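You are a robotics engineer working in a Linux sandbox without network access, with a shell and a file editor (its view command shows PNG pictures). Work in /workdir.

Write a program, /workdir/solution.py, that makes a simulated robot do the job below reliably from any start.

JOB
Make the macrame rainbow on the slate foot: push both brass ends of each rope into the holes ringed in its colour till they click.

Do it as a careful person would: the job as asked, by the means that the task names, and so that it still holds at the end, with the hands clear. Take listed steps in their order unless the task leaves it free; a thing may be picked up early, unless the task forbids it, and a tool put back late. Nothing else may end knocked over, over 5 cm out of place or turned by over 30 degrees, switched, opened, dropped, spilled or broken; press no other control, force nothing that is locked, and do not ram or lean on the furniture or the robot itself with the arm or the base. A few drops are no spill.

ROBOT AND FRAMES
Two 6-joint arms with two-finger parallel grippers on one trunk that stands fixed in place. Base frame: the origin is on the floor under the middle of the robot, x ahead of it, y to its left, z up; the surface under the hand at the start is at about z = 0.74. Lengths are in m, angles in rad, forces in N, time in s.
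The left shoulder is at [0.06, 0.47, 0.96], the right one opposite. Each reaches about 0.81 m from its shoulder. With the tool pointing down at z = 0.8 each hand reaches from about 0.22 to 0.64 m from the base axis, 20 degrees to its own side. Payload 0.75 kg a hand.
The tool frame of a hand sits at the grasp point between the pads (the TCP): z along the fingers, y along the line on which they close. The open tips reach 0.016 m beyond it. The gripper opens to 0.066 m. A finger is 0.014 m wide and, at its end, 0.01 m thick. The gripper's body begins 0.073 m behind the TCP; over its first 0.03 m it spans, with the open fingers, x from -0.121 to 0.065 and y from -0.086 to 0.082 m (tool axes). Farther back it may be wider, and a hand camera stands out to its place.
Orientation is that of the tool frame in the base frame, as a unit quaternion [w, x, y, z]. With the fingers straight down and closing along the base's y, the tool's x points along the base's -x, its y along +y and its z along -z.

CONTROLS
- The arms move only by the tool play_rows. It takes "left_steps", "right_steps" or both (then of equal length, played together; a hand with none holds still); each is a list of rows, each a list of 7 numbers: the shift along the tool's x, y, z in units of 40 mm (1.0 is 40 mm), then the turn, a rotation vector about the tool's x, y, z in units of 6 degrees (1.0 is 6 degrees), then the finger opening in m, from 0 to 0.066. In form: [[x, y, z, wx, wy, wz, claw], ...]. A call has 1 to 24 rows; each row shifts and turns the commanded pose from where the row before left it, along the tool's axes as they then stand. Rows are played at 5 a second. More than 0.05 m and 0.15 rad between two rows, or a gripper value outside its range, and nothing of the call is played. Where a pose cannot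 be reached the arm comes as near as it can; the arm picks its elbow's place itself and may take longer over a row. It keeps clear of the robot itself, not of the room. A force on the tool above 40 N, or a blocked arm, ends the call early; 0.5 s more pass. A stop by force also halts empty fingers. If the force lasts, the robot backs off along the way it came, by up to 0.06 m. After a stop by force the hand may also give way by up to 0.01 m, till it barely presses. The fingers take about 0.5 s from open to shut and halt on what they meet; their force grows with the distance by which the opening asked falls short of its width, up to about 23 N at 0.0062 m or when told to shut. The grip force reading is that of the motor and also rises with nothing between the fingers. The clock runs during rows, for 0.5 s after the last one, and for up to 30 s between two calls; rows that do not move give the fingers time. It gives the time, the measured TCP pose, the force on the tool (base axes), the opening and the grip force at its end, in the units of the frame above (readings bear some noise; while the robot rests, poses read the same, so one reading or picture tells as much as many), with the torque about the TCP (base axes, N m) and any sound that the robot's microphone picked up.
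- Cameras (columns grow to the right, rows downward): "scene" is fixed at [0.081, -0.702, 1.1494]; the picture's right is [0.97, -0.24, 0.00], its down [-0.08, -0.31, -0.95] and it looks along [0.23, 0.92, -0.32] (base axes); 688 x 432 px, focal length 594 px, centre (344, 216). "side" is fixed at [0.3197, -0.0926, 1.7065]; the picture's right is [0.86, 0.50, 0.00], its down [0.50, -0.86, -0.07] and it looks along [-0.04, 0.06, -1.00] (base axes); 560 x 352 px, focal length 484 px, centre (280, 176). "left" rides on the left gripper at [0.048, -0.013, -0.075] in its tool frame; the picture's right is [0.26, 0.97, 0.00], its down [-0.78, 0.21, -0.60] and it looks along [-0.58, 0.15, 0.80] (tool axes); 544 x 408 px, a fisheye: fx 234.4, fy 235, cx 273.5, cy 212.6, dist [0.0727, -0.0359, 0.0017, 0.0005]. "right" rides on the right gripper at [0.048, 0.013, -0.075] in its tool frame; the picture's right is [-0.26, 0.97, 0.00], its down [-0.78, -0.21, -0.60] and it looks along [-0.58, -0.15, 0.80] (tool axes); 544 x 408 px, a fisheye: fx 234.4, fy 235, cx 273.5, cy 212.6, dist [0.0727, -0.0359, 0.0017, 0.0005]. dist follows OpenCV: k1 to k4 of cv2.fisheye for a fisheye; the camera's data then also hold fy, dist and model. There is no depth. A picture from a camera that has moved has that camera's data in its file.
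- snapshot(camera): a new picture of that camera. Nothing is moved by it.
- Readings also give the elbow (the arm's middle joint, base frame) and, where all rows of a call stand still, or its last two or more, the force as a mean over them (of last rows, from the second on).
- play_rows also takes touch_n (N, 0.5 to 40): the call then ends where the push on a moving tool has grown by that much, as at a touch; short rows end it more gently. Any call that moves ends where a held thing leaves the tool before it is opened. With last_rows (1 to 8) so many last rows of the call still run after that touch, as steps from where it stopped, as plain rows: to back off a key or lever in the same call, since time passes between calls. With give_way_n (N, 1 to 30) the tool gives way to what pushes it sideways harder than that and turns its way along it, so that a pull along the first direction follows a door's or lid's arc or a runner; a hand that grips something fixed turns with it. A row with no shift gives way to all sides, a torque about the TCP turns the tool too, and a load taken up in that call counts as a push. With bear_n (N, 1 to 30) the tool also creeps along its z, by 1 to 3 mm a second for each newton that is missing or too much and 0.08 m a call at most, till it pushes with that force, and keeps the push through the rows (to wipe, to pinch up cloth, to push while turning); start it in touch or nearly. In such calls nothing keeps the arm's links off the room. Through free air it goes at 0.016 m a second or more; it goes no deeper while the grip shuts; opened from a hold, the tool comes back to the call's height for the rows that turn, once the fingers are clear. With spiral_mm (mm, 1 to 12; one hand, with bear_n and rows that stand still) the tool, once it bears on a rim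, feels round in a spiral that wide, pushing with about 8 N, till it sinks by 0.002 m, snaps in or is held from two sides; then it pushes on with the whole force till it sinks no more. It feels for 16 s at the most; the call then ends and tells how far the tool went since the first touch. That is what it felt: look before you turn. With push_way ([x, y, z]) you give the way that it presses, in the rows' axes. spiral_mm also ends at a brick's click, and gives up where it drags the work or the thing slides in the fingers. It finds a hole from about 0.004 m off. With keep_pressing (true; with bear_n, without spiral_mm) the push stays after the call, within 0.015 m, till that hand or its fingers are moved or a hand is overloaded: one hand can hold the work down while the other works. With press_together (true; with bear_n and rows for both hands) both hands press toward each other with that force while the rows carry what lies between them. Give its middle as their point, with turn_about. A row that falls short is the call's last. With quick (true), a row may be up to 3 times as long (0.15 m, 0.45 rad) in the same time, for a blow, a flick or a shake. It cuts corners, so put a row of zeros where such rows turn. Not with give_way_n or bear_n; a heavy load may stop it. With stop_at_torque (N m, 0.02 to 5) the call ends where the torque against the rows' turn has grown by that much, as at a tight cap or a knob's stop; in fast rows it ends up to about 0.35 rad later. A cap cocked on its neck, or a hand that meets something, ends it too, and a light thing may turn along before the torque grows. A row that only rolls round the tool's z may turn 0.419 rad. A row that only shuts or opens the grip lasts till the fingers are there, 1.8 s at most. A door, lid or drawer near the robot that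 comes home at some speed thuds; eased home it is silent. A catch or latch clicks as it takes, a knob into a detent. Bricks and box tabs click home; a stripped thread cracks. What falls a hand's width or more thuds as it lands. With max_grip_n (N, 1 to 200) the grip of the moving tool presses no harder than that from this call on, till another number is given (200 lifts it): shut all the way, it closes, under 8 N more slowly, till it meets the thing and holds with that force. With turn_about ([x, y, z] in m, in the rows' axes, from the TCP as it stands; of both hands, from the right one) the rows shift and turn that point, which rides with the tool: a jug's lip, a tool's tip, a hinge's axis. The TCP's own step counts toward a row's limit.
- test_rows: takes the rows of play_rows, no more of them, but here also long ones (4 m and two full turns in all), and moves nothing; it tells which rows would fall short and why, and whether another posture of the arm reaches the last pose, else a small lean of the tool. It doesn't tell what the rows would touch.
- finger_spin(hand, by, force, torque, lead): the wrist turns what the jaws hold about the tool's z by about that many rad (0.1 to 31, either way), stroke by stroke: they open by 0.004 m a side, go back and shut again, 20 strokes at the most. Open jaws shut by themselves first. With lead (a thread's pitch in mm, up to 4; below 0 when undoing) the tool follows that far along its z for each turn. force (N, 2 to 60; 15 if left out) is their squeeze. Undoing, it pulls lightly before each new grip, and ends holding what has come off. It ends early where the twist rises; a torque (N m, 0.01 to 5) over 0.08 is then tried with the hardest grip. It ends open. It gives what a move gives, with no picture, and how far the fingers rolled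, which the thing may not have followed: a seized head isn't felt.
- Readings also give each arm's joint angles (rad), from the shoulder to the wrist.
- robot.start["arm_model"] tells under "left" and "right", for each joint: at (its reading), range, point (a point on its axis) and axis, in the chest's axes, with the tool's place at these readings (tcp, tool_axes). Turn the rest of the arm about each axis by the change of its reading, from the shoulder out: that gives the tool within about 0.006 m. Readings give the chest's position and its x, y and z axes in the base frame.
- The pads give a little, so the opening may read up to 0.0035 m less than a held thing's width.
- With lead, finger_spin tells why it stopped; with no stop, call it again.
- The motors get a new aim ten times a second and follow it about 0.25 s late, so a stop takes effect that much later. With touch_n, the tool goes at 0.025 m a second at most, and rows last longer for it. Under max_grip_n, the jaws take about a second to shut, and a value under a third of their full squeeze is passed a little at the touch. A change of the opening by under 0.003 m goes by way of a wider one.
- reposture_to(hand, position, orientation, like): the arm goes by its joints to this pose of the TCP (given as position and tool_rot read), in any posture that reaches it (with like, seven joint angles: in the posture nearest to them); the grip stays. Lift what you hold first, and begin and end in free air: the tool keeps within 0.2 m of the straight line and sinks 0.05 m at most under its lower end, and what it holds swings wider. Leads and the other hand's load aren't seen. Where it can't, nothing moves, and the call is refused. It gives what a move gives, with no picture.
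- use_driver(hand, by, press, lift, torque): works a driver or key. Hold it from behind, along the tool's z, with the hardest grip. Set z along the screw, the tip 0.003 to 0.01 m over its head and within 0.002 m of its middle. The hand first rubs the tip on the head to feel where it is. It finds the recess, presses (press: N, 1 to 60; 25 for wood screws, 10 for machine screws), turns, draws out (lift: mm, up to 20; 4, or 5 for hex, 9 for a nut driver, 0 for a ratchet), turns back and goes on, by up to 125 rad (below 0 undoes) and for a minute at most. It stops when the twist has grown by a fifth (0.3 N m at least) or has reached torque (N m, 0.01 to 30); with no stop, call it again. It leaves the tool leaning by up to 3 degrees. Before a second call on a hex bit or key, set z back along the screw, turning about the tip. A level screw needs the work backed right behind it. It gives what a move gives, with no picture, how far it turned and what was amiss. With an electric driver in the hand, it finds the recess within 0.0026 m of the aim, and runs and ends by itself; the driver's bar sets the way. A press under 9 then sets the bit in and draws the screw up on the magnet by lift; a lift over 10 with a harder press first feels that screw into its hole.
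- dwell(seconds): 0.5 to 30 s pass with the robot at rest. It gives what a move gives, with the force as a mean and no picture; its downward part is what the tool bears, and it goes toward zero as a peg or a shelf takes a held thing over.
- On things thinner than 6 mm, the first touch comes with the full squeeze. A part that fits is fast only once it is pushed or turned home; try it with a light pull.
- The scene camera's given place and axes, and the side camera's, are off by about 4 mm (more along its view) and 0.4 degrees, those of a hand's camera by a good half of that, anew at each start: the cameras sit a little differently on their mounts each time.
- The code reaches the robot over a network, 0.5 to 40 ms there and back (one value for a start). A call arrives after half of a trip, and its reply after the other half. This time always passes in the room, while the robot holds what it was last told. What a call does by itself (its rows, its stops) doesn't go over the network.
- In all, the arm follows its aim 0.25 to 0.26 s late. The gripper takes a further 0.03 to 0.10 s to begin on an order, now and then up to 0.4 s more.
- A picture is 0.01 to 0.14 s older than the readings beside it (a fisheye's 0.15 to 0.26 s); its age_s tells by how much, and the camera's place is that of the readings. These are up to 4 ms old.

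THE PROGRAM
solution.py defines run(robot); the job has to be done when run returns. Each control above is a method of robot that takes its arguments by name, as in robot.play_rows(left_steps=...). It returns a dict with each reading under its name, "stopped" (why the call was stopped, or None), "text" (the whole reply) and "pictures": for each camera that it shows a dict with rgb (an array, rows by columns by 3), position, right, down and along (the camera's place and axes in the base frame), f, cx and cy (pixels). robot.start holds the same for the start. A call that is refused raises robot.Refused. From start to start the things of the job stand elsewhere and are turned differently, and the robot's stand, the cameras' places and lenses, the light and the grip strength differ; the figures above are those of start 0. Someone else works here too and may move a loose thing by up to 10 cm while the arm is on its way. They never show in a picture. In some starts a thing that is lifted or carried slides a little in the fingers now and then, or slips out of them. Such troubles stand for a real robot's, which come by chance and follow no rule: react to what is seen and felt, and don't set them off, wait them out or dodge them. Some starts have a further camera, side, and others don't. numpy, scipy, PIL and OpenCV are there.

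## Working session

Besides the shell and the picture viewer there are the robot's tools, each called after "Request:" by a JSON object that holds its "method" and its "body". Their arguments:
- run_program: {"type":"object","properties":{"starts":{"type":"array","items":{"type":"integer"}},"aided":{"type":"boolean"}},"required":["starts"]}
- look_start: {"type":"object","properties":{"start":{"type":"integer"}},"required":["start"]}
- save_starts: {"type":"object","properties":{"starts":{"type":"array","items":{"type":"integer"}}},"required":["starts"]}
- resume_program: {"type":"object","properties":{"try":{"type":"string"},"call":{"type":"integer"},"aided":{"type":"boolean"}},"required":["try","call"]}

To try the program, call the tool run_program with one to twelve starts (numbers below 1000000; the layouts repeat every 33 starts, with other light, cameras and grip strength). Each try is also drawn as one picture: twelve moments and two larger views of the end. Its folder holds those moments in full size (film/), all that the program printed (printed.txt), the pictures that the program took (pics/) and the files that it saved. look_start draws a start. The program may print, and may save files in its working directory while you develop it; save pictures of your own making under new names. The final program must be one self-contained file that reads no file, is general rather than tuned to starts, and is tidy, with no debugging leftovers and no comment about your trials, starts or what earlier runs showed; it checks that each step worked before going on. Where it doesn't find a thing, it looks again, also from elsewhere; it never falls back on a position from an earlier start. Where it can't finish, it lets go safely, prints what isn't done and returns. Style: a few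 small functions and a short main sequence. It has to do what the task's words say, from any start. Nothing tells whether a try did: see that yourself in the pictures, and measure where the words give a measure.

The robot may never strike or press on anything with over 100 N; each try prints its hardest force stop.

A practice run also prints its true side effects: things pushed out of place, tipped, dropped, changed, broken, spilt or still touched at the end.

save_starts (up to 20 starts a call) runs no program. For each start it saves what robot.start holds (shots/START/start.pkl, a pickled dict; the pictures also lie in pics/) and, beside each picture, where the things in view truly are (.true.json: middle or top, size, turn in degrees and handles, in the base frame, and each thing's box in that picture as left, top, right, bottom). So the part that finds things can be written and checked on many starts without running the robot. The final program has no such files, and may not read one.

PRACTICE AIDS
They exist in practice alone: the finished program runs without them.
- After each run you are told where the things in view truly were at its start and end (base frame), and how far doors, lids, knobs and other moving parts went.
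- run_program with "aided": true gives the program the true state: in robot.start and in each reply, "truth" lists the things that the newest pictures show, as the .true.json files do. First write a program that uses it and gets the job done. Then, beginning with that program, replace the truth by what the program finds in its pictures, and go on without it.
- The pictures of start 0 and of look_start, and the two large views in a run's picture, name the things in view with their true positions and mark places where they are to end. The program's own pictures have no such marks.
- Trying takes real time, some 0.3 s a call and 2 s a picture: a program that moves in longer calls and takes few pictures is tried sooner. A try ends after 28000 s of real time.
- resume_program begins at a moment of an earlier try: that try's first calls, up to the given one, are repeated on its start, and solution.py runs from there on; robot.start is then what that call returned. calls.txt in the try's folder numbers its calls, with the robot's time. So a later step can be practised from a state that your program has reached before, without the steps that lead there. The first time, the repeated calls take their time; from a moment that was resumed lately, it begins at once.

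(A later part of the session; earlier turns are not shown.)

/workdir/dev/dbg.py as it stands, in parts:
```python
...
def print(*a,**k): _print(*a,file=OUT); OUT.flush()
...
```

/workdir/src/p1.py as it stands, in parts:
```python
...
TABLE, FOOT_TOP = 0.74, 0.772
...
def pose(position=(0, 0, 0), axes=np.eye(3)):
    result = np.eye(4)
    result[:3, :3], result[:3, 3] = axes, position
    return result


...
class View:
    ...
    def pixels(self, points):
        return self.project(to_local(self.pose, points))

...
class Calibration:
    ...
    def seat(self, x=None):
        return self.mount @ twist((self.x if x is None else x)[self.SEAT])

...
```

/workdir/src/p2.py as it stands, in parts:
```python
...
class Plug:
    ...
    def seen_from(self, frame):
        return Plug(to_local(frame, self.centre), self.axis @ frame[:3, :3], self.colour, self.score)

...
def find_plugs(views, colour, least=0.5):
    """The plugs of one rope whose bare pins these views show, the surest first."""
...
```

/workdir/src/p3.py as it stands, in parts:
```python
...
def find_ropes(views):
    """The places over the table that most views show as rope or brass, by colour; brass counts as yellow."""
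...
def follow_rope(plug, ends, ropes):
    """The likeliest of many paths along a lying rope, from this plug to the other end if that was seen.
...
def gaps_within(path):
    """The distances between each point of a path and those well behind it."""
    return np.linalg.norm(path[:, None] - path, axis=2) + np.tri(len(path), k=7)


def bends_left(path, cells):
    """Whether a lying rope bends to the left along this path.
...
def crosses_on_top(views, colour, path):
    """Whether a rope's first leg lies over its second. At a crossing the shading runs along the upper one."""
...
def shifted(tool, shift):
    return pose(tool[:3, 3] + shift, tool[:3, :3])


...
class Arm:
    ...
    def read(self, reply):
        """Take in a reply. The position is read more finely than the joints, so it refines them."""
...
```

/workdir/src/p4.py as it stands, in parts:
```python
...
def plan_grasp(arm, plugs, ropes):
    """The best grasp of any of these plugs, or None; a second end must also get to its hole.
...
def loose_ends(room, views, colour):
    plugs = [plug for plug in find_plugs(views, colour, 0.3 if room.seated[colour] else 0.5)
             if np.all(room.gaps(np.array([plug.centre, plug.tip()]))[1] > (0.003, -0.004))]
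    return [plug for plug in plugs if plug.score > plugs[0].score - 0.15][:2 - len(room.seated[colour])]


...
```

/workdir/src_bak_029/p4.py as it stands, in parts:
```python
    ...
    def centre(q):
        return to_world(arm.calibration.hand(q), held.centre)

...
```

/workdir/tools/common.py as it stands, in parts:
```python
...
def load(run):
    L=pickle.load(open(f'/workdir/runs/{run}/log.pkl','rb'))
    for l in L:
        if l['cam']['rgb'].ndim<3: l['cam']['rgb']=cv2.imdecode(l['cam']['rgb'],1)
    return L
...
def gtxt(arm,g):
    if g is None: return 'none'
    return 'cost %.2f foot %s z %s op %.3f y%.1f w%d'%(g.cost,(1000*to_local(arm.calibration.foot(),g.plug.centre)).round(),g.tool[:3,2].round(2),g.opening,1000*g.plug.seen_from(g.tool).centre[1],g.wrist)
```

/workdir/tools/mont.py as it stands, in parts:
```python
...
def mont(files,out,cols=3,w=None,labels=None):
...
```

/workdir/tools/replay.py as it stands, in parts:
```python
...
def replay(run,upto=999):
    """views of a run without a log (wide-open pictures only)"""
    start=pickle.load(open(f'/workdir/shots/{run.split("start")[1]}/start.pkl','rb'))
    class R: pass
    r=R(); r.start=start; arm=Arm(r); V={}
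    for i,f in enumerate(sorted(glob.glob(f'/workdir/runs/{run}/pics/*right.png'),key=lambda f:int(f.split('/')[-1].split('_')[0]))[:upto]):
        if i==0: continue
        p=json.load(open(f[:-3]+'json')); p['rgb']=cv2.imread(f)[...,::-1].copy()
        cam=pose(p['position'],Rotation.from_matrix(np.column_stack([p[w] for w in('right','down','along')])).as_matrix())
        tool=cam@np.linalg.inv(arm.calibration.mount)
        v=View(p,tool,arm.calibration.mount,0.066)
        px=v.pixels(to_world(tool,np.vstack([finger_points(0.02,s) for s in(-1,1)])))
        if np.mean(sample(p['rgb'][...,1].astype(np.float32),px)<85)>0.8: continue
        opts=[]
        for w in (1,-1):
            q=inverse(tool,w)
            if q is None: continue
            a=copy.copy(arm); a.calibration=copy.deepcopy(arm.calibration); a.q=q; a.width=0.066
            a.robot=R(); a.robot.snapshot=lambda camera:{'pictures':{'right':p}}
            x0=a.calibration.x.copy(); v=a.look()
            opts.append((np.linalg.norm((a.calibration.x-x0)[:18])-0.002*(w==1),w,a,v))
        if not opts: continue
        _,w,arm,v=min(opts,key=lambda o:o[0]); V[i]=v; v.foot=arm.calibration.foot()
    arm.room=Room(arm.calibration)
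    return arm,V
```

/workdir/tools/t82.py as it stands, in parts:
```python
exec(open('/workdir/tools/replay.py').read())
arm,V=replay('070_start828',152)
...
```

View /workdir/view/a.png

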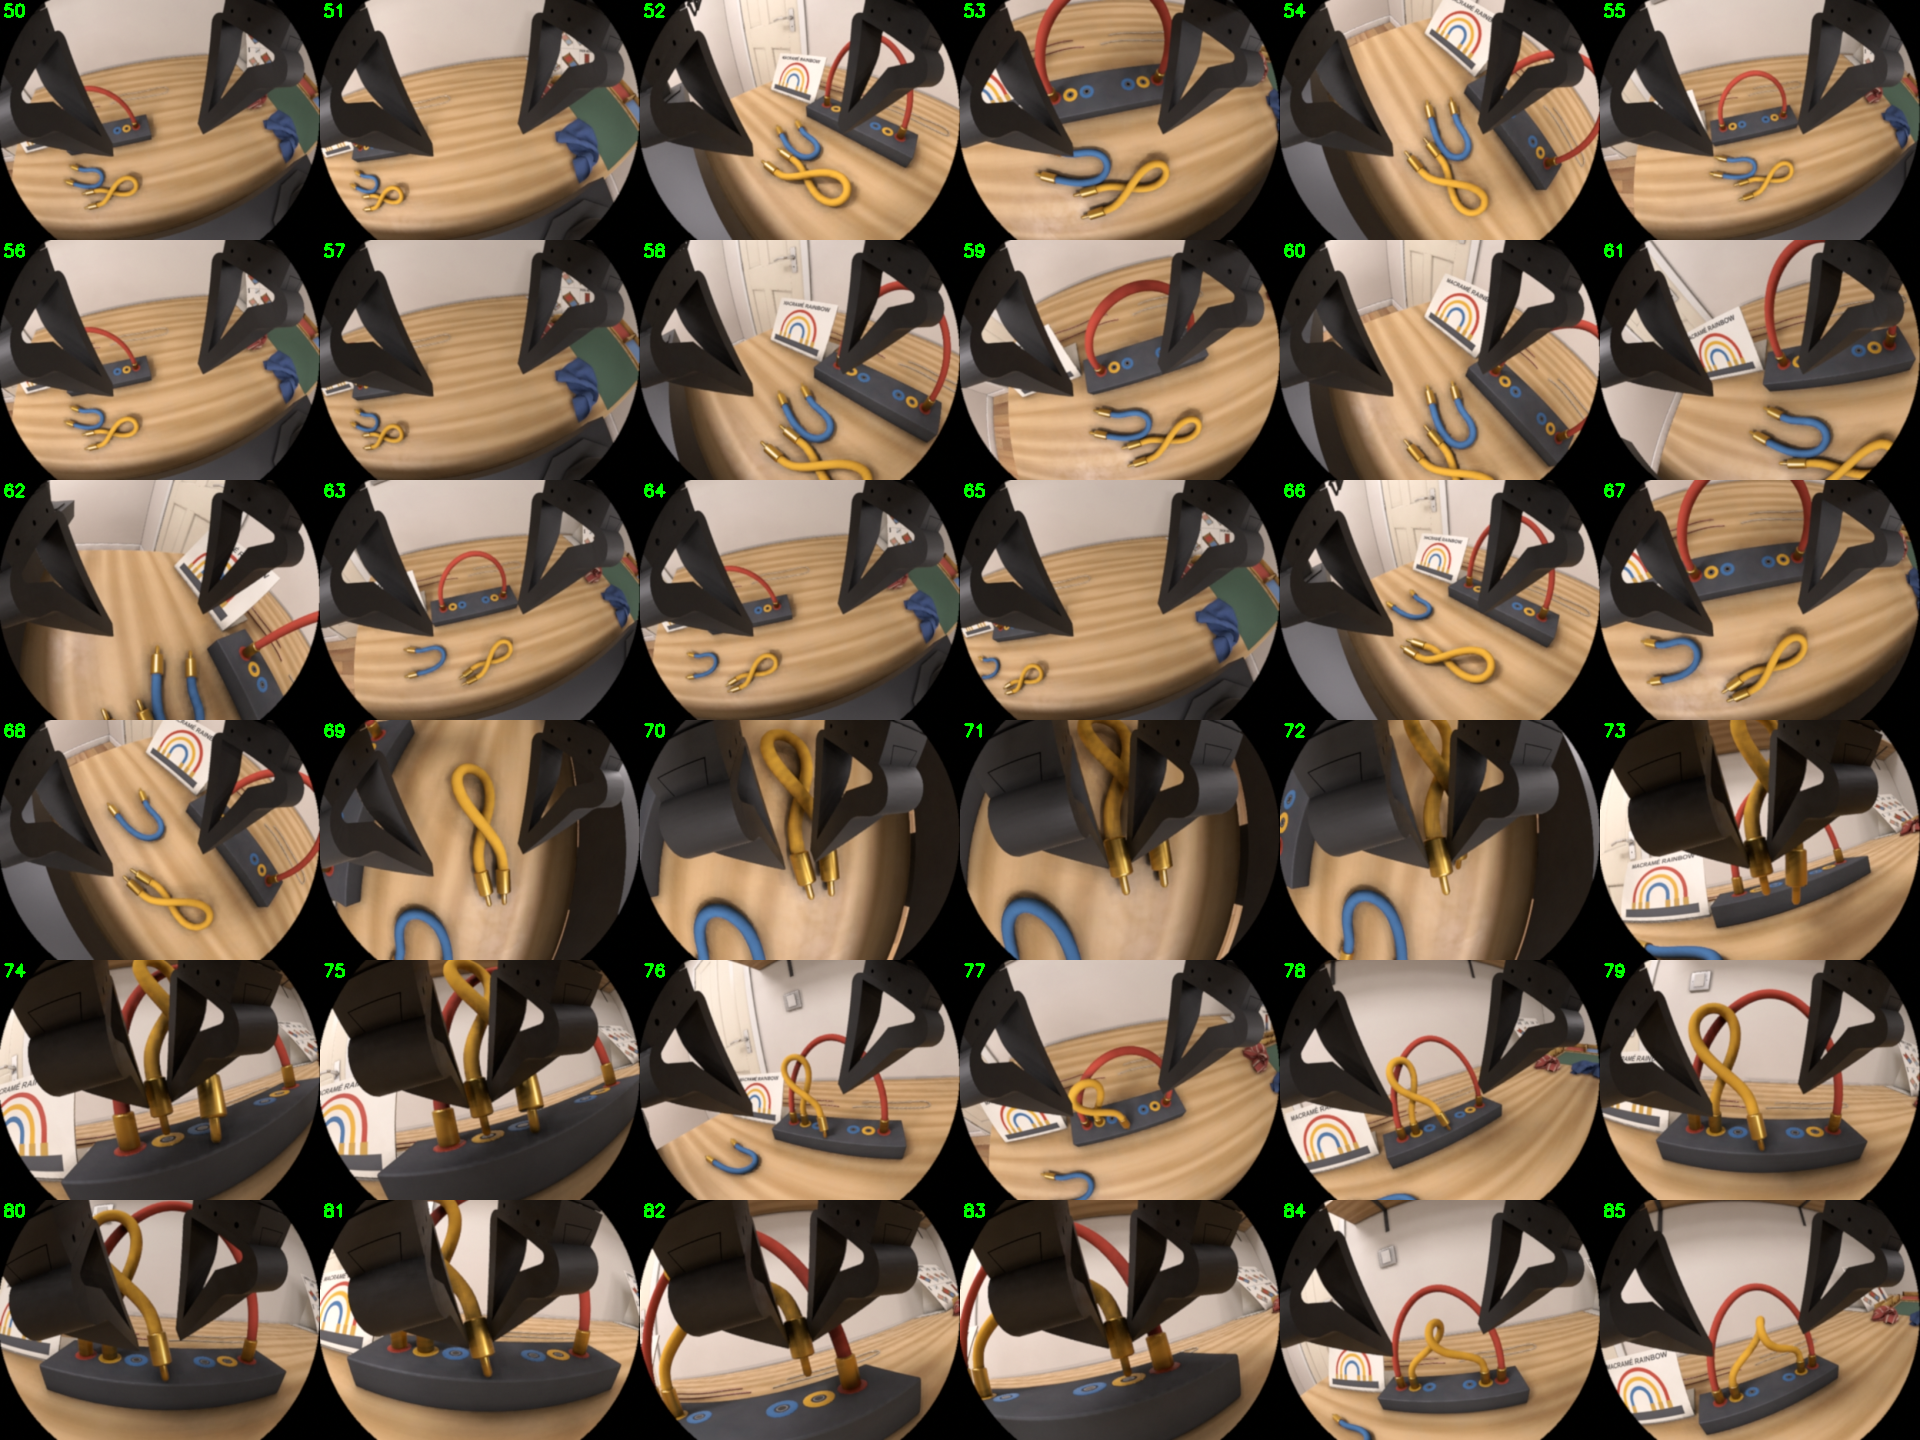

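```bash
cd /workdir && sed -n 81,143p src/p3.py; cat tools/common.py; cat tools/cross3.py; cat tools/cross2.py; cat tools/path.py
```

```text
def follow_rope(plug, ends, ropes):
    """The likeliest of many paths along a lying rope, from this plug to the other end if that was seen.

    At a cost, the path may pass unseen under another rope or under the platform.
    """
    trees = [cKDTree(np.vstack([*cells, [plug.centre] * 5])[:, :2]) for cells in ([ropes[plug.colour]], ropes.values())]
    paths, ways, costs = plug.centre[None, None, :2], np.arctan2(-plug.axis[1:2], -plug.axis[:1]), np.zeros(1)
    turns = np.linspace(-0.9, 0.9, 13)
    for _ in np.arange(0.02, ROPE_LENGTH[plug.colour], 0.01):
        ways, paths = (ways[:, None] + turns).ravel(), np.repeat(paths, len(turns), 0)
        places = paths[:, -1] + 0.01 * np.c_[np.cos(ways), np.sin(ways)]
        off_own, off_any = ((tree.query(places, 5)[0].mean(1) / 0.005) ** 2 for tree in trees)
        unseen = np.where(places[:, 0] < PLATFORM_EDGE + 0.015, 1.5, 6.25)
        costs = (costs[:, None] + turns ** 2).ravel() + np.min([off_own, 1 + off_any, unseen], 0)
        order = np.argsort(costs)
        distinct = np.unique(np.c_[places / 0.004, ways / 0.25][order].round(), axis=0, return_index=True)[1]
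        keep = order[np.sort(distinct)[:300]]
        paths, ways, costs = np.concatenate([paths, places[:, None]], 1)[keep], ways[keep], costs[keep]
    last = np.c_[paths[:, -1], np.full(len(paths), plug.centre[2])]
    for end in ends:
        costs += 9 * (plug.distance(last, 0.06) < end.distance(last, 0.06) - 0.005)
    return paths[costs.argmin()]


def gaps_within(path):
    """The distances between each point of a path and those well behind it."""
    return np.linalg.norm(path[:, None] - path, axis=2) + np.tri(len(path), k=7)


def bends_left(path, cells):
    """Whether a lying rope bends to the left along this path.

    Where its bend is hidden, the path runs on or back on itself; then the side on which the rest lies decides.
    """
    steps = np.diff(path, axis=0) @ (1, 1j)
    bend = np.angle(steps[1:] / steps[:-1]).sum()
    if abs(bend) > 1.2 and np.mean(gaps_within(path).min(1) < 0.008) < 0.16:
        return bend > 0
    gaps, nearest = cKDTree(path[:2 * len(path) // 5]).query(cells[:, :2])
    leftward = ((cells[:, :2] - path[nearest]) @ (1, 1j) / steps[nearest]).imag
    return np.sign(leftward[(gaps > 0.012) & (gaps < 0.12)]).sum() > 0


def crosses_on_top(views, colour, path):
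    """Whether a rope's first leg lies over its second. At a crossing the shading runs along the upper one."""
    gaps = gaps_within(path)
    legs = list(np.unravel_index(gaps.argmin(), gaps.shape))
    ways = np.c_[unit(np.gradient(path, axis=0)[legs]), [0, 0]]
    if gaps.min() > 0.007 or abs(np.cross(*ways)[2]) < 0.4:
        return False
    patch = np.r_[path[legs].mean(0), TABLE + 0.02] + grid(*[np.linspace(-0.007, 0.007, 8)] * 2, [0])
    roughness = np.zeros(2)
    for view in views[-3:]:  # the closest ones
        brightness = channels(view.picture)[0]
        ahead, behind = (sample(brightness, view.pixels(patch + step * ways[:, None])) for step in (0.002, -0.002))
        roughness += abs(ahead - behind) @ view.shows(colour, patch)
    return roughness[0] < 0.75 * roughness[1]


def lower_ends(views, ends, ropes):
    """The ends of a lying rope, less one whose leg lies on top where the rope crosses itself."""
    return [end for end in ends if not crosses_on_top(views, end.colour, follow_rope(end, ends, ropes))] or ends

import pickle,time,sys,glob,os
exec(''.join(open(f).read() for f in sorted(glob.glob('/workdir/src/p?.py'))))
sys.path.insert(0,'/workdir/tools'); from mont import mont
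np.set_printoptions(precision=3,suppress=True,linewidth=200)
def load(run):
    L=pickle.load(open(f'/workdir/runs/{run}/log.pkl','rb'))
    for l in L:
        if l['cam']['rgb'].ndim<3: l['cam']['rgb']=cv2.imdecode(l['cam']['rgb'],1)
    return L
def mkview(l):
    return View(l['cam'],l['pose']@np.linalg.inv(l['seat']),l['seat'],max(l['op'],0))
def truths(Ls,foot):
    """true plugs (centres in my frame) from log entries"""
    T={}; ft=None
    for l in Ls:
        for t in l['truth'] or []:
            if 'brass' in t['name']: T[(t['name'],tuple(np.round(t['centre'],2)))]=t
            if 'slate' in t['name']: ft=t
    Ft=pose(np.array(ft['centre'])+[0,0,0.016],turn(Z*np.radians((ft['yaw']+180)%180-90)))
    M=foot@np.linalg.inv(Ft)
    return [(t['name'].split()[0],to_world(M,np.array(t['centre'])),t['tilt']) for t in T.values()]
def draw(v,plugs,im=None):
    im=v.picture['rgb'][...,::-1].copy() if im is None else im
    for p in plugs:
        a,b=v.pixels(np.array([p.centre-0.013*p.axis,p.tip()])); c={'red':(0,0,255),'blue':(255,80,0),'yellow':(0,255,0)}.get(p.colour,(255,255,255))
        cv2.line(im,tuple((a*4).astype(int)),tuple((b*4).astype(int)),c,1,cv2.LINE_AA,2); cv2.circle(im,tuple((b*4).astype(int)),6,c,-1,cv2.LINE_AA,2)
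    return im
def arm_at(l):
    arm=Arm.__new__(Arm); c=Calibration(l['seat']@np.linalg.inv(twist(l['x'][6:12]))); c.x=l['x'].copy()
    arm.calibration=c; arm.room=Room(c); arm.room.card=l['card']; arm.room.seated={k:set(v) for k,v in l['seated'].items()}
    arm.q=l['q']; arm.opening=arm.width=0.066
    return arm
def gtxt(arm,g):
    if g is None: return 'none'
    return 'cost %.2f foot %s z %s op %.3f y%.1f w%d'%(g.cost,(1000*to_local(arm.calibration.foot(),g.plug.centre)).round(),g.tool[:3,2].round(2),g.opening,1000*g.plug.seen_from(g.tool).centre[1],g.wrist)
exec(open('/workdir/tools/common.py').read())
import re
from multiprocessing import Pool
def one(run):
    try: L=load(run)
    except Exception: return []
    o=[]; seen=set()
    for line in open(f'/workdir/runs/{run}/trace.txt'):
        m=re.search(r'v(\d+)\] loose_ends (\w+) (.*)',line)
        if m: last=m
        if 'plan_grasp' not in line: continue
        k,colour=int(last[1]),last[2]; l=L[k]
        if l['seated'][colour] or k in seen: continue
        seen.add(k)
        P=[Plug(np.array(a.split(),float)/1000,np.array(b.split(),float),colour) for a,b in re.findall(r'@\[(.*?)\]\[(.*?)\]',last[3])]
        if len(P)<2: continue
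        views=[mkview(L[i]) for i in l['survey']]; cells=find_ropes(views)[colour]
        old=[follow_rope(p,[],cells) for p in P]; new=[follow_rope(p,P,cells) for p in P]
        f=lambda paths:' '.join(('L' if bends_left(p,cells) else 'R')+('t' if crosses_on_top(views,colour,p) else '') for p in paths)
        a,b=f(old),f(new); im=None
        if a!=b or 't' in b or b[0]==b.split()[1][0]:
            c=np.mean([p.centre-0.08*p.axis for p in P],0); t=np.arange(0.13,-0.13,-0.001)
            G=np.r_[c[:2],TABLE+0.009]+t[:,None,None]*X+t[None,:,None]*Y
            V=views[min(4,len(views)-1)]; im=cv2.remap(V.picture['rgb'][...,::-1].copy(),V.pixels(G).astype(np.float32),None,1)
            g=lambda p:(int((c[1]+0.13-p[1])/0.001),int((c[0]+0.13-p[0])/0.001))
            for path,col in zip(new,((0,255,0),(255,255,255))):
                cv2.circle(im,g(path[0]),4,col,-1)
                for x in path: cv2.circle(im,g(x),1,col,-1)
        o.append((im,'%s:%d %s > %s'%(run[1:3]+run[8:].replace('t','_'),k,a,b),[np.linalg.norm(p[-1]-q.centre[:2]) for p,q in zip(new,P[::-1])],colour))
    return o
if __name__=='__main__':
    R=sum(Pool(2).map(one,sys.argv[1:],1),[]); print(len(R))
    for c in HOLE_OFFSET: print(c,np.percentile([r[2] for r in R if r[3]==c],[10,50,90,97]))
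    A=[r for r in R if r[0] is not None]; print(len(A)); mont([r[0] for r in A],'/workdir/view/a.png',7,260,[r[1] for r in A])
exec(open('/workdir/tools/common.py').read())
R=pickle.load(open('/tmp/cross.pkl','rb'))
ims=[];labs=[]
for n,r in enumerate(R):
    for e in r['views']: e['cam']['rgb']=cv2.imdecode(e['cam']['rgb'],1)
    views=[mkview(e) for e in r['views']]; path,legs,ways=r['path'],r['legs'],r['ways']; colour=r['plug'][2]
    patch = np.r_[path[legs].mean(0), TABLE + 0.02] + grid(*[np.linspace(-0.007, 0.007, 8)] * 2, [0])
    rs=[];ds=[]
    for view in views:
        brightness = channels(view.picture)[0]
        ahead, behind = (sample(brightness, view.pixels(patch + step * ways[:, None])) for step in (0.002, -0.002))
        rs.append(abs(ahead - behind) @ view.shows(colour, patch)); ds.append(np.linalg.norm(view.pose[:3,3]-patch[0]))
    rs=np.array(rs); ds=np.array(ds); r['rs']=rs; r['ds']=ds
    a=rs.sum(0); b=(rs/ds[:,None]**4).sum(0)
    V=views[int(np.argmin(ds+0.3*np.array([np.linalg.norm(v.pose[:2,3]-patch[0,:2]) for v in views])))]
    c=patch.mean(0); u=ways[0]; w=np.cross(Z,u); t=np.arange(-0.05,0.05,0.0006)
    G=c-0.004*Z+t[None,:,None]*u-t[:,None,None]*w
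    im=cv2.remap(V.picture['rgb'][...,::-1].copy(),V.pixels(G).astype(np.float32),None,1)
    ims.append(im); labs.append('%d %.2f %.2f s%.1f'%(n,a[0]/a[1],b[0]/b[1],abs(np.cross(*ways)[2])))
    print(n,r['run'][:3]+'_'+r['run'][9:],r['k'],end=' | ')
mont(ims[:44],'/workdir/view/a.png',9,165,labs[:44]); mont(ims[44:],'/workdir/view/b.png',9,165,labs[44:])
exec(open('/workdir/tools/common.py').read())
# path.py colour RUN:k ...
colour=sys.argv[1]; ims=[];labs=[]
for a in sys.argv[2:]:
    run,ks=a.split(':'); L=load(run)
    for k in ks.split(','):
        idx=L[int(k)]['survey']; views=[mkview(L[i]) for i in idx]
        cells=find_ropes(views)[colour]; plugs=find_plugs(views,colour,0.5)[:2]
        c=np.mean([p.centre-0.07*p.axis for p in plugs],0); t=np.arange(0.11,-0.11,-0.0005)
        G=np.r_[c[:2],TABLE+0.009]+t[:,None,None]*X+t[None,:,None]*Y
        V=views[4]; im=cv2.remap(V.picture['rgb'][...,::-1].copy(),V.pixels(G).astype(np.float32),None,1)
        f=lambda p:(int((c[1]+0.11-p[1])/0.0005),int((c[0]+0.11-p[0])/0.0005))
        for p in cells: cv2.circle(im,f(p),0,(0,0,0),-1)
        lab=run[9:]+':'+k
        for p,col in zip(plugs,((0,0,255),(255,0,0))):
            for x in follow_rope(p,cells): cv2.circle(im,f(x),2,col,-1)
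            lab+=' %s%s'%('L' if bends_left(p,cells) else 'R','top' if crosses_on_top(views,p,cells) else '')
        ims.append(im); labs.append(lab)
mont(ims,'/workdir/view/a.png',3,440,labs)
```

Request:
{"method": "save_starts", "body": {"starts": [868]}}

```text
shots/868: start.pkl, pics/000_scene.true.json, pics/000_right.true.json, pics/000_left.true.json, pics/000_side.true.json
```

```bash
cd /workdir && cat > tools/t90.py <<'E'
exec(open('/workdir/tools/replay.py').read())
arm,V=replay('075_start868',70)
pickle.dump({k:(v.picture,v.pose) for k,v in V.items()},open('/tmp/v868.pkl','wb'))
ims=[];labs=[]
for idx in (range(49,55),range(63,69)):
    views=[V[i] for i in idx]
    ends=loose_ends(arm.room,views,'yellow'); ropes=find_ropes(views); cells=ropes['yellow']
    c=np.mean([p.centre-0.07*p.axis for p in ends],0); t=np.arange(0.11,-0.11,-0.0005)
    G=np.r_[c[:2],TABLE+0.009]+t[:,None,None]*X+t[None,:,None]*Y
    f=lambda p:(int((c[1]+0.11-p[1])/0.0005),int((c[0]+0.11-p[0])/0.0005))
    for e in ends:
        W=views[4]; im=cv2.remap(W.picture['rgb'][...,::-1].copy(),W.pixels(G).astype(np.float32),None,1)
        for p in cells: cv2.circle(im,f(p),0,(0,0,0),-1)
        path=follow_rope(e,ends,ropes)
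        for k,x in enumerate(path): cv2.circle(im,f(x),3,(0,0,255) if k<len(path)/2 else (255,0,0),-1)
        steps = np.diff(path, axis=0) @ (1, 1j); bend = np.angle(steps[1:] / steps[:-1]).sum()
        lab='%s %s bend %.1f share %.2f'%('L' if bends_left(path,cells) else 'R','top' if crosses_on_top(views,'yellow',path) else '',bend,np.mean(gaps_within(path).min(1) < 0.008))
        print(lab,e.centre,e.score); ims.append(im); labs.append(lab)
mont(ims,'/workdir/view/a.png',4,440,labs)
E
time python tools/t90.py
```

```text
R top bend -3.3 share 0.07 [0.258 0.013 0.747] 0.7818807527286222
L  bend 3.8 share 0.03 [0.296 0.017 0.747] 0.6704320799390249
R top bend -3.3 share 0.07 [0.248 0.009 0.748] 0.788702387759548
L  bend 3.5 share 0.07 [0.269 0.014 0.747] 0.7451585751515317
real	0m10.724s
user	0m10.494s
sys	0m0.380s
```

View /workdir/view/a.png

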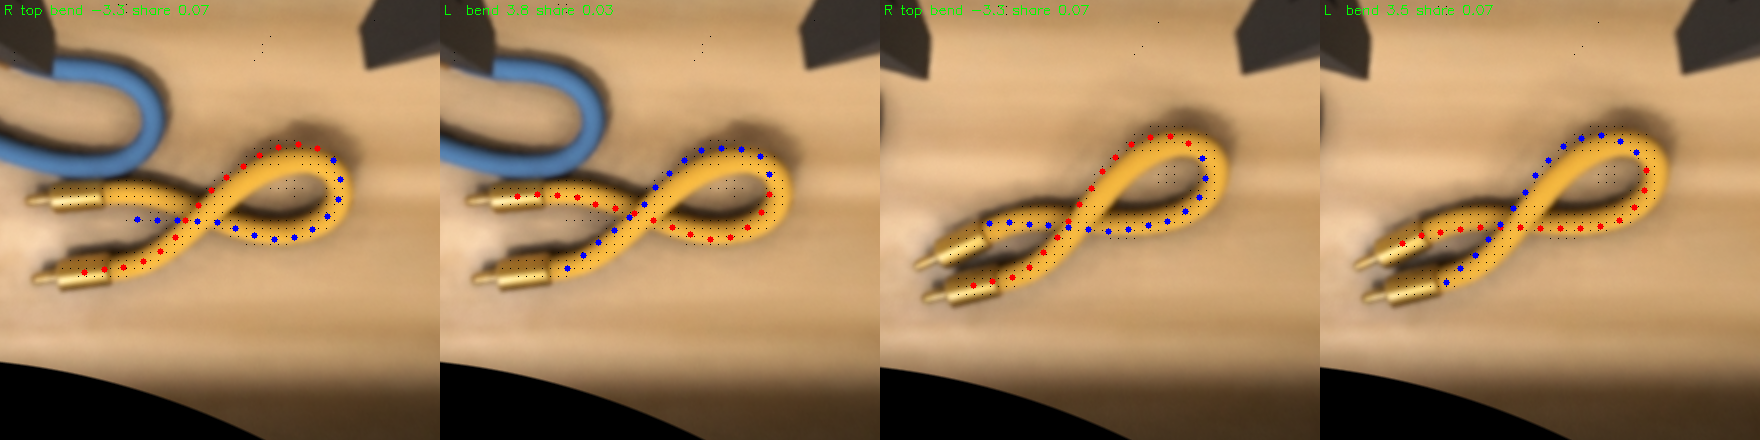

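```bash
cd /workdir && nproc && grep -n "class View" -A48 src/p1.py; cat > tools/t91.py <<'E'
exec(open('/workdir/tools/replay.py').read())
arm,V=replay('075_start868',70)
ims=[];labs=[]; rng=np.random.default_rng(0)
for n in range(24):
    views=[]; common=rng.normal(0,0.0015,3)
    for i in range(63,69):
        v=copy.copy(V[i]); v.pose=shifted(v.pose,common+rng.normal(0,0.001,3)); views.append(v)
    ends=loose_ends(arm.room,views,'yellow'); ropes=find_ropes(views); cells=ropes['yellow']
    c=np.mean([p.centre-0.07*p.axis for p in ends],0); t=np.arange(0.11,-0.11,-0.001)
    G=np.r_[c[:2],TABLE+0.009]+t[:,None,None]*X+t[None,:,None]*Y
    f=lambda p:(int((c[1]+0.11-p[1])/0.001),int((c[0]+0.11-p[0])/0.001))
    for e in sorted(ends,key=lambda e:e.centre[0]):
        W=views[4]; im=cv2.remap(W.picture['rgb'][...,::-1].copy(),W.pixels(G).astype(np.float32),None,1)
        path=follow_rope(e,ends,ropes)
        for k,x in enumerate(path): cv2.circle(im,f(x),2,(0,0,255) if k<len(path)/2 else (255,0,0),-1)
        steps = np.diff(path, axis=0) @ (1, 1j); bend = np.angle(steps[1:] / steps[:-1]).sum()
        lab='%s%s %.1f %.2f'%('L' if bends_left(path,cells) else 'R','t' if crosses_on_top(views,'yellow',path) else '',bend,np.mean(gaps_within(path).min(1) < 0.008))
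        print(lab,end=' | '); ims.append(im); labs.append(lab)
    print()
mont(ims,'/workdir/view/a.png',8,220,labs)
E
time python tools/t91.py
```

```text
2
146:class View:
147-    """A picture of the hand camera, with its pose and how much each pixel looks like each material."""
148-
149-    def __init__(self, picture, tool, seat, opening):
150-        self.picture, self.pose = picture, tool @ seat
151-        r, g, b = channels(picture)
152-        clear = cv2.circle(np.zeros_like(r), (round(picture["cx"]), round(picture["cy"])), 258, 1, -1)
153-        for side in (-1, 1):
154-            finger = self.project(to_local(seat, finger_points(opening, side)))
155-            cv2.fillConvexPoly(clear, cv2.convexHull(finger.round().astype(np.int32)), 0)
156-        corners = PLATFORM + PLATFORM_HALF * ((1, 1, 1), (1, -1, 1), (-1, -1, 1), (-1, 1, 1))
157-        rim = np.vstack(np.linspace(corners, np.roll(corners, -1, 0), 60, axis=1))
158-        if self.pose[2, 3] > corners[0, 2] + 0.02:
159-            cv2.fillPoly(clear, [self.pixels(rim).round().astype(np.int32)], 0)
160-        warm, golden = np.log((r + 6) / (g + 6)), np.log((g + 6) / (b + 6))
161-        red = above(warm - np.maximum(golden - 0.3, 0), 0.45, 0.06)
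162-        self.wood_level = float(np.median(np.r_[golden[(clear > 0) & (golden > 0.18) & (golden < 0.5)], 0.35]))
163-        gold = np.clip(golden, self.wood_level, 0.9) * (1 - red) + self.wood_level * red
164-        narrow, wide = (cv2.morphologyEx(gold, cv2.MORPH_CLOSE, np.ones((size, size))) for size in (3, 9))
165-        glint = above(cv2.morphologyEx(g, cv2.MORPH_TOPHAT, np.ones((11, 11))), 55, 8) * above(golden, 0.14, 0.02)
166-        self.goldness = narrow + glint * (wide - narrow)  # a pale glint counts as golden as the brass beside it
167-        self.grey = above(-golden, -0.2, 0.05) * above(-abs(warm), -0.25, 0.04)
168-        looks = {"red": red, "yellow": above(self.goldness, self.wood_level + 0.2, 0.04),
169-                 "blue": above(-warm, 0.2, 0.05), "slate": above(-golden, -0.12, 0.05) * above(-g, -135, 10),
170-                 "white": self.grey * above(g, 135, 10), "wood": above(golden, 0.2, 0.04) * above(g, 55, 8)}
171-        self.like = {"anything": clear, **{material: clear * look for material, look in looks.items()}}
172-
173-    def project(self, points):
174-        """Pixels of points given in the camera's frame."""
175-        lens, off_axis = self.picture, np.hypot(points[..., 0], points[..., 1]) + 1e-9
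176-        angle = np.minimum(np.arctan2(off_axis, points[..., 2]), 1.5)
177-        scale = angle * np.polyval([*lens["dist"][::-1], 1], angle * angle) / off_axis
178-        return points[..., :2] * scale[..., None] * (lens["f"], lens["fy"]) + (lens["cx"] + 0.4, lens["cy"] + 0.4)
179-
180-    def pixels(self, points):
181-        return self.project(to_local(self.pose, points))
182-
183-    def shows(self, material, points):
184-        return sample(self.like[material], self.pixels(points))
185-
186-
187-def colour_gains(picture, seat):
188-    """Factors for red, green and blue that give the open fingers, and so all things, their usual colour."""
189-    fingers = picture["rgb"][View(picture, np.eye(4), seat, WIDE_OPEN).like["anything"] == 0]
190-    return FINGER_COLOUR / fingers[(fingers[:, 1] > 15) & (fingers[:, 1] < 90)].mean(0)
191-
192-
193-@functools.lru_cache(maxsize=1)
194-def edge_images(view):
Rt -3.3 0.03 | L 3.4 0.07 | 
Rt -3.3 0.07 | L 3.6 0.07 | 
L 2.8 0.00 | L 3.6 0.07 | 
Rt -3.3 0.07 | L 3.3 0.07 | 
Rt -3.4 0.07 | L 3.6 0.07 | 
Rt -3.3 0.07 | L 3.4 0.07 | 
Rt -3.3 0.07 | L 3.3 0.07 | 
Rt -3.6 0.07 | L 3.8 0.07 | 
Rt -3.4 0.07 | L 3.6 0.03 | 
Rt -3.3 0.07 | 
R -2.9 0.21 | 
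Rt -3.5 0.03 | L 3.3 0.07 | 
Rt -3.5 0.03 | L 3.6 0.07 | 
Rt -3.5 0.07 | L 3.3 0.03 | 
Rt -3.6 0.07 | L 3.6 0.03 | 
Rt -3.3 0.07 | L 3.6 0.07 | 
L 3.1 0.00 | L 3.4 0.07 | 
L 3.3 0.00 | L 3.5 0.03 | 
Rt -3.5 0.07 | L 3.8 0.03 | 
Rt -3.2 0.03 | L 3.6 0.03 | 
Rt -3.6 0.07 | L 3.6 0.07 | 
Rt -3.3 0.07 | L 3.4 0.07 | 
L 3.3 0.21 | 
Rt -3.4 0.07 | L 3.6 0.07 | 
real	1m6.537s
user	1m6.562s
sys	0m0.693s
```

View /workdir/view/a.png

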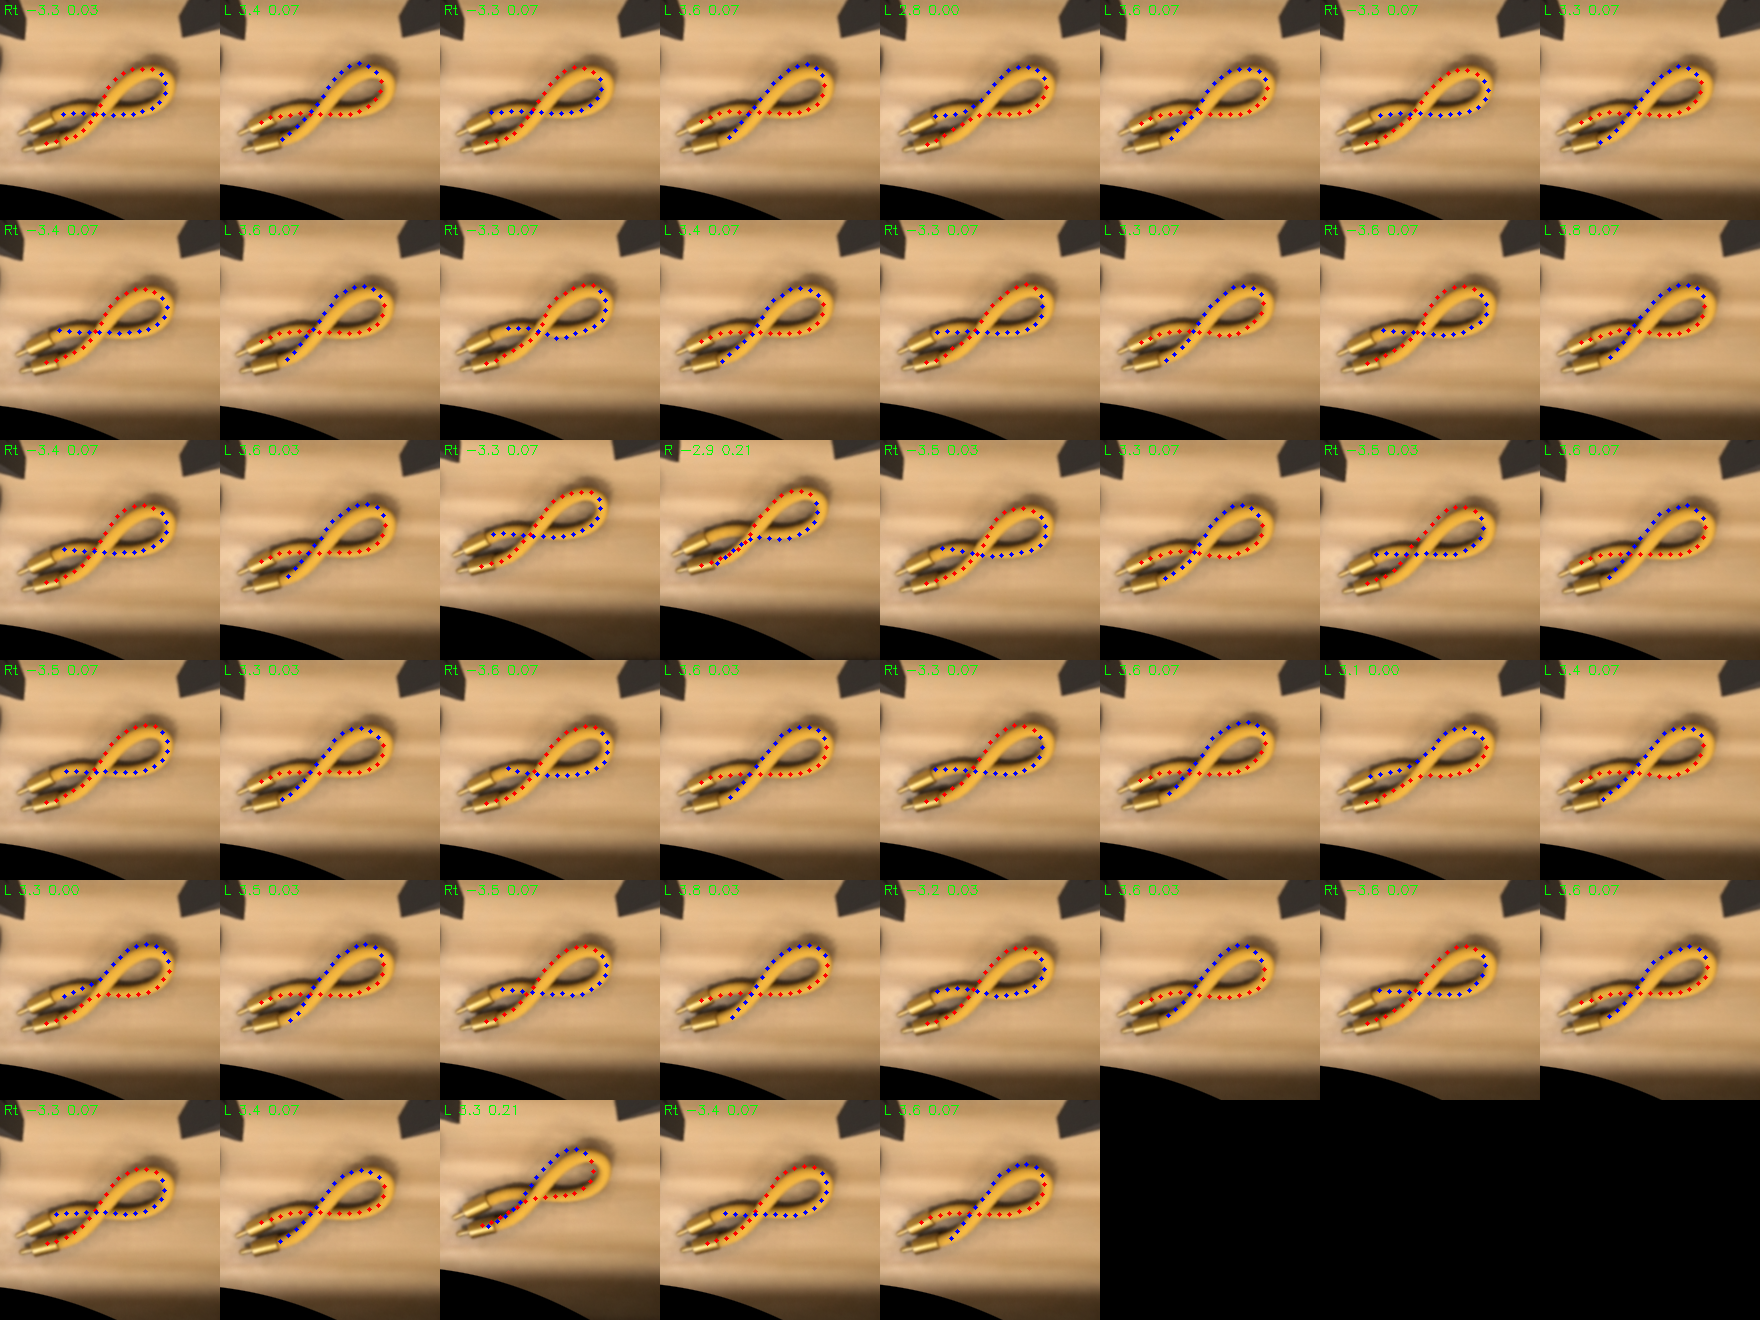

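```bash
cd /workdir && cat > tools/t92.py <<'E'
exec(open('/workdir/tools/replay.py').read())
arm,V=replay('075_start868',70)
views=[V[i] for i in range(63,69)]
ends=loose_ends(arm.room,views,'yellow')
print([(p.centre,p.axis,p.score) for p in find_plugs(views,'yellow',0.3)])
fs=sorted(glob.glob('/workdir/runs/075_start868/pics/*right.png'),key=lambda f:int(f.split('/')[-1].split('_')[0]))
for i in (69,70,71):
    p=json.load(open(fs[i][:-3]+'json')); 
    cam=pose(p['position'],Rotation.from_matrix(np.column_stack([p[w] for w in('right','down','along')])).as_matrix())
    if i==69: M=V[69].pose@np.linalg.inv(cam)
    tool=M@cam@np.linalg.inv(arm.calibration.seat())
    print(i,fs[i][-14:],[1000*e.seen_from(tool).centre for e in ends])
ropes=find_ropes(views)
for e in ends: print(gtxt(arm,plan_grasp(arm,[e],ropes)))
cv2.imwrite('/workdir/view/a.png',np.hstack([cv2.resize(cv2.imread(fs[i])[::-1,::-1][:,100:440],None,fx=1.7,fy=1.7) for i in (69,70,71)]))
E
time python tools/t92.py; sed -n 335,385p runs/075_start868/calls.txt | tr '\n' ';'
```

```text
[(array([0.248, 0.009, 0.748]), array([-0.219,  0.976,  0.001]), np.float64(0.788702387759548)), (array([0.269, 0.014, 0.747]), array([-0.42 ,  0.908, -0.013]), np.float64(0.7451585751515317)), (array([ 0.28 , -0.078,  0.747]), array([ 0.054, -0.999, -0.   ]), np.float64(0.3514614130693105)), (array([ 0.309, -0.066,  0.766]), array([ 0.69 , -0.723,  0.017]), np.float64(0.3314393186993571))]
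69 /362_right.png [array([  8.734, -26.993,  75.175]), array([ 4.988, -5.553, 73.734])]
70 /369_right.png [array([  8.714, -25.159,  35.191]), array([ 5.608, -3.603, 33.973])]
71 /378_right.png [array([  7.848, -26.54 ,  15.862]), array([ 4.756, -4.979, 14.682])]
cost 1.85 foot [-205.   58.  -24.] z [-0.3   0.42 -0.86] op 0.021 y3.5 w1
cost 0.73 foot [-184.   63.  -25.] z [-0.19  0.42 -0.89] op 0.021 y-3.5 w1
335 409.4 s play_rows;336 410.2 s reposture_to;337 411.5 s play_rows;338 411.6 s snapshot;339 414.1 s play_rows;340 414.1 s snapshot;341 415.7 s reposture_to;342 416.4 s play_rows;343 418.4 s reposture_to;344 420.0 s reposture_to;345 420.8 s reposture_to;346 421.6 s play_rows;347 422.4 s reposture_to;348 423.2 s reposture_to;349 424.0 s reposture_to;350 424.9 s reposture_to;351 425.6 s play_rows;352 425.6 s snapshot;353 427.8 s play_rows;354 430.4 s play_rows;355 430.4 s snapshot;356 431.9 s play_rows;357 433.3 s play_rows;358 434.6 s play_rows;359 436.2 s play_rows;360 436.2 s snapshot;361 438.5 s play_rows;362 440.1 s play_rows;363 441.6 s play_rows;364 443.4 s play_rows;365 444.7 s play_rows;366 446.1 s play_rows;367 447.4 s play_rows;368 448.8 s play_rows;369 450.3 s play_rows;370 451.7 s play_rows;371 452.5 s reposture_to;372 454.2 s play_rows;373 455.0 s reposture_to;374 456.3 s play_rows;375 457.7 s play_rows;376 459.0 s play_rows;377 459.9 s reposture_to;378 461.4 s play_rows;379 463.6 s play_rows;380 465.5 s play_rows;381 467.5 s play_rows;382 469.1 s reposture_to;383 469.9 s play_rows;384 469.9 s snapshot;385 471.4 s reposture_to;
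real	0m10.203s
user	0m9.954s
sys	0m0.384s
```

View /workdir/view/a.png

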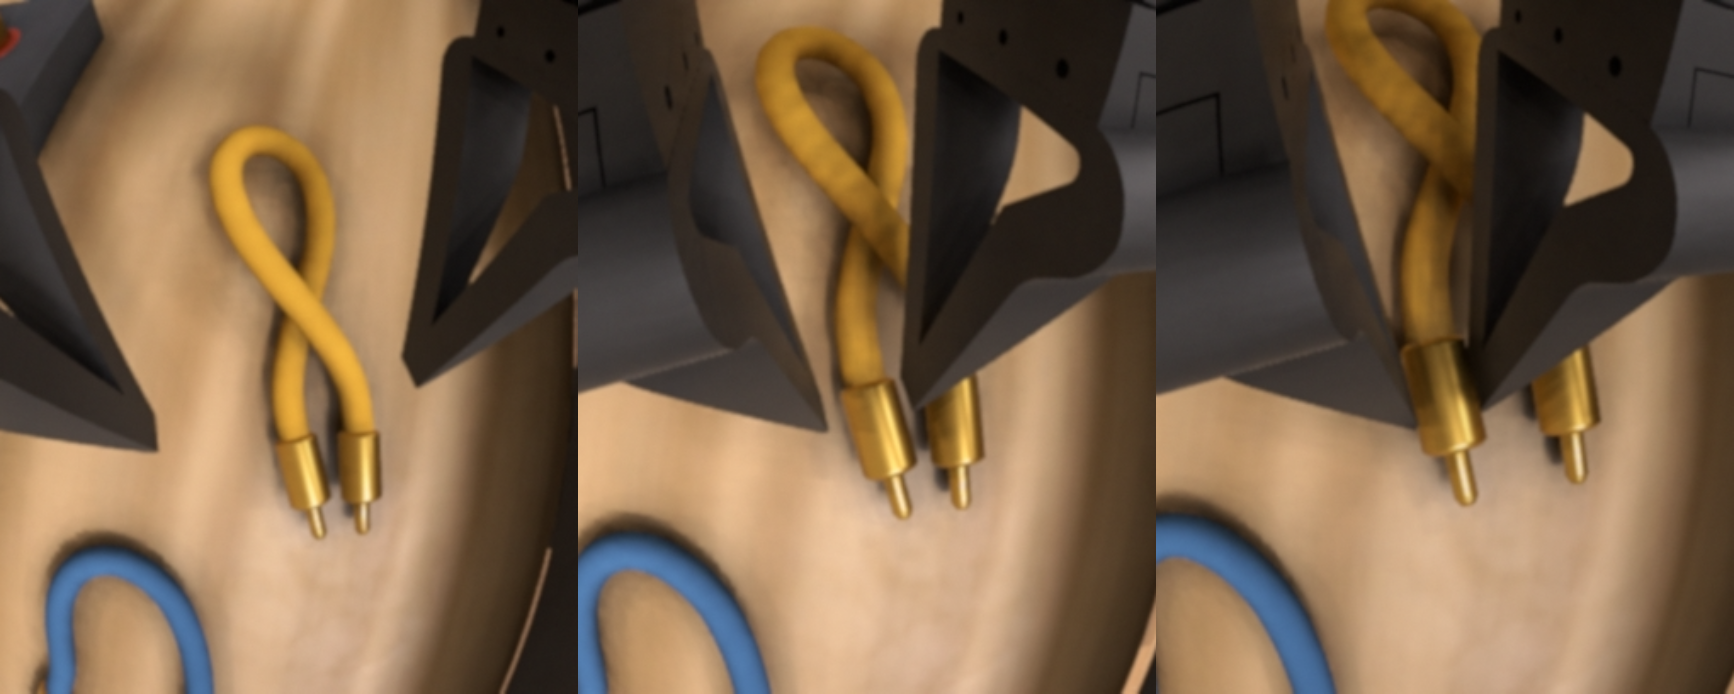

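```bash
cd /workdir && ls runs/*/log.pkl | wc -l; ls runs/*/log.pkl | cut -d/ -f2 | cut -d_ -f1 | uniq -c | tr '\n' ';'; ls -la /tmp/*.pkl; cat tools/mont.py
```

```text
242
      4 011;      1 012;      1 015;      1 016;      8 017;      1 018;      1 019;      1 020;      1 021;      1 022;      1 023;      4 024;      2 025;      4 027;     12 028;     12 029;     12 030;     11 031;     12 032;     12 033;     12 034;     12 035;     12 036;     12 054;     12 057;     12 058;     12 059;     12 060;      8 061;      6 062;      8 063;     12 064;      4 066;      6 072;-rw-r--r-- 1 agent agent   3893441 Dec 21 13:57 /tmp/c1.pkl
-rw-r--r-- 1 agent agent   2941051 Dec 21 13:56 /tmp/c2.pkl
-rw-r--r-- 1 agent agent   5951291 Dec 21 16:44 /tmp/cells.pkl
-rw-r--r-- 1 agent agent 156628310 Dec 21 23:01 /tmp/cross.pkl
-rw-r--r-- 1 agent agent  48653224 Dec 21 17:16 /tmp/curl.pkl
-rw-r--r-- 1 agent agent    124298 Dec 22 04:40 /tmp/find_base.pkl
-rw-r--r-- 1 agent agent    118407 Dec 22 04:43 /tmp/find_glint.pkl
-rw-r--r-- 1 agent agent    316421 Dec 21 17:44 /tmp/held.pkl
-rw-r--r-- 1 agent agent  11293868 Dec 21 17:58 /tmp/t42.pkl
-rw-r--r-- 1 agent agent    473142 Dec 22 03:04 /tmp/t67.pkl
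-rw-r--r-- 1 agent agent  93967008 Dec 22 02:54 /tmp/trace2.pkl
-rw-r--r-- 1 agent agent  25695395 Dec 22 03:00 /tmp/trace3.pkl
-rw-r--r-- 1 agent agent 406895669 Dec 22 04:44 /tmp/v802.pkl
-rw-r--r-- 1 agent agent  39315817 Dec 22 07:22 /tmp/v868.pkl
import sys,cv2,numpy as np
def mont(files,out,cols=3,w=None,labels=None):
    ims=[cv2.imread(f) if isinstance(f,str) else f for f in files]
    if w: ims=[cv2.resize(i,(w,int(i.shape[0]*w/i.shape[1])),interpolation=cv2.INTER_AREA if w<i.shape[1] else cv2.INTER_CUBIC) for i in ims]
    H=max(i.shape[0] for i in ims);W=max(i.shape[1] for i in ims)
    rows=(len(ims)+cols-1)//cols
    o=np.zeros((rows*H,cols*W,3),np.uint8)
    for k,i in enumerate(ims):
        i=i.copy()
        l=labels[k] if labels else (files[k][-32:] if isinstance(files[k],str) else str(k))
        cv2.putText(i,l,(3,14),0,0.45,(0,255,0),1)
        o[k//cols*H:k//cols*H+i.shape[0],k%cols*W:k%cols*W+i.shape[1]]=i
    cv2.imwrite(out,o)
if __name__=='__main__':
    mont(sys.argv[4:],sys.argv[1],int(sys.argv[2]),int(sys.argv[3]) or None)
```

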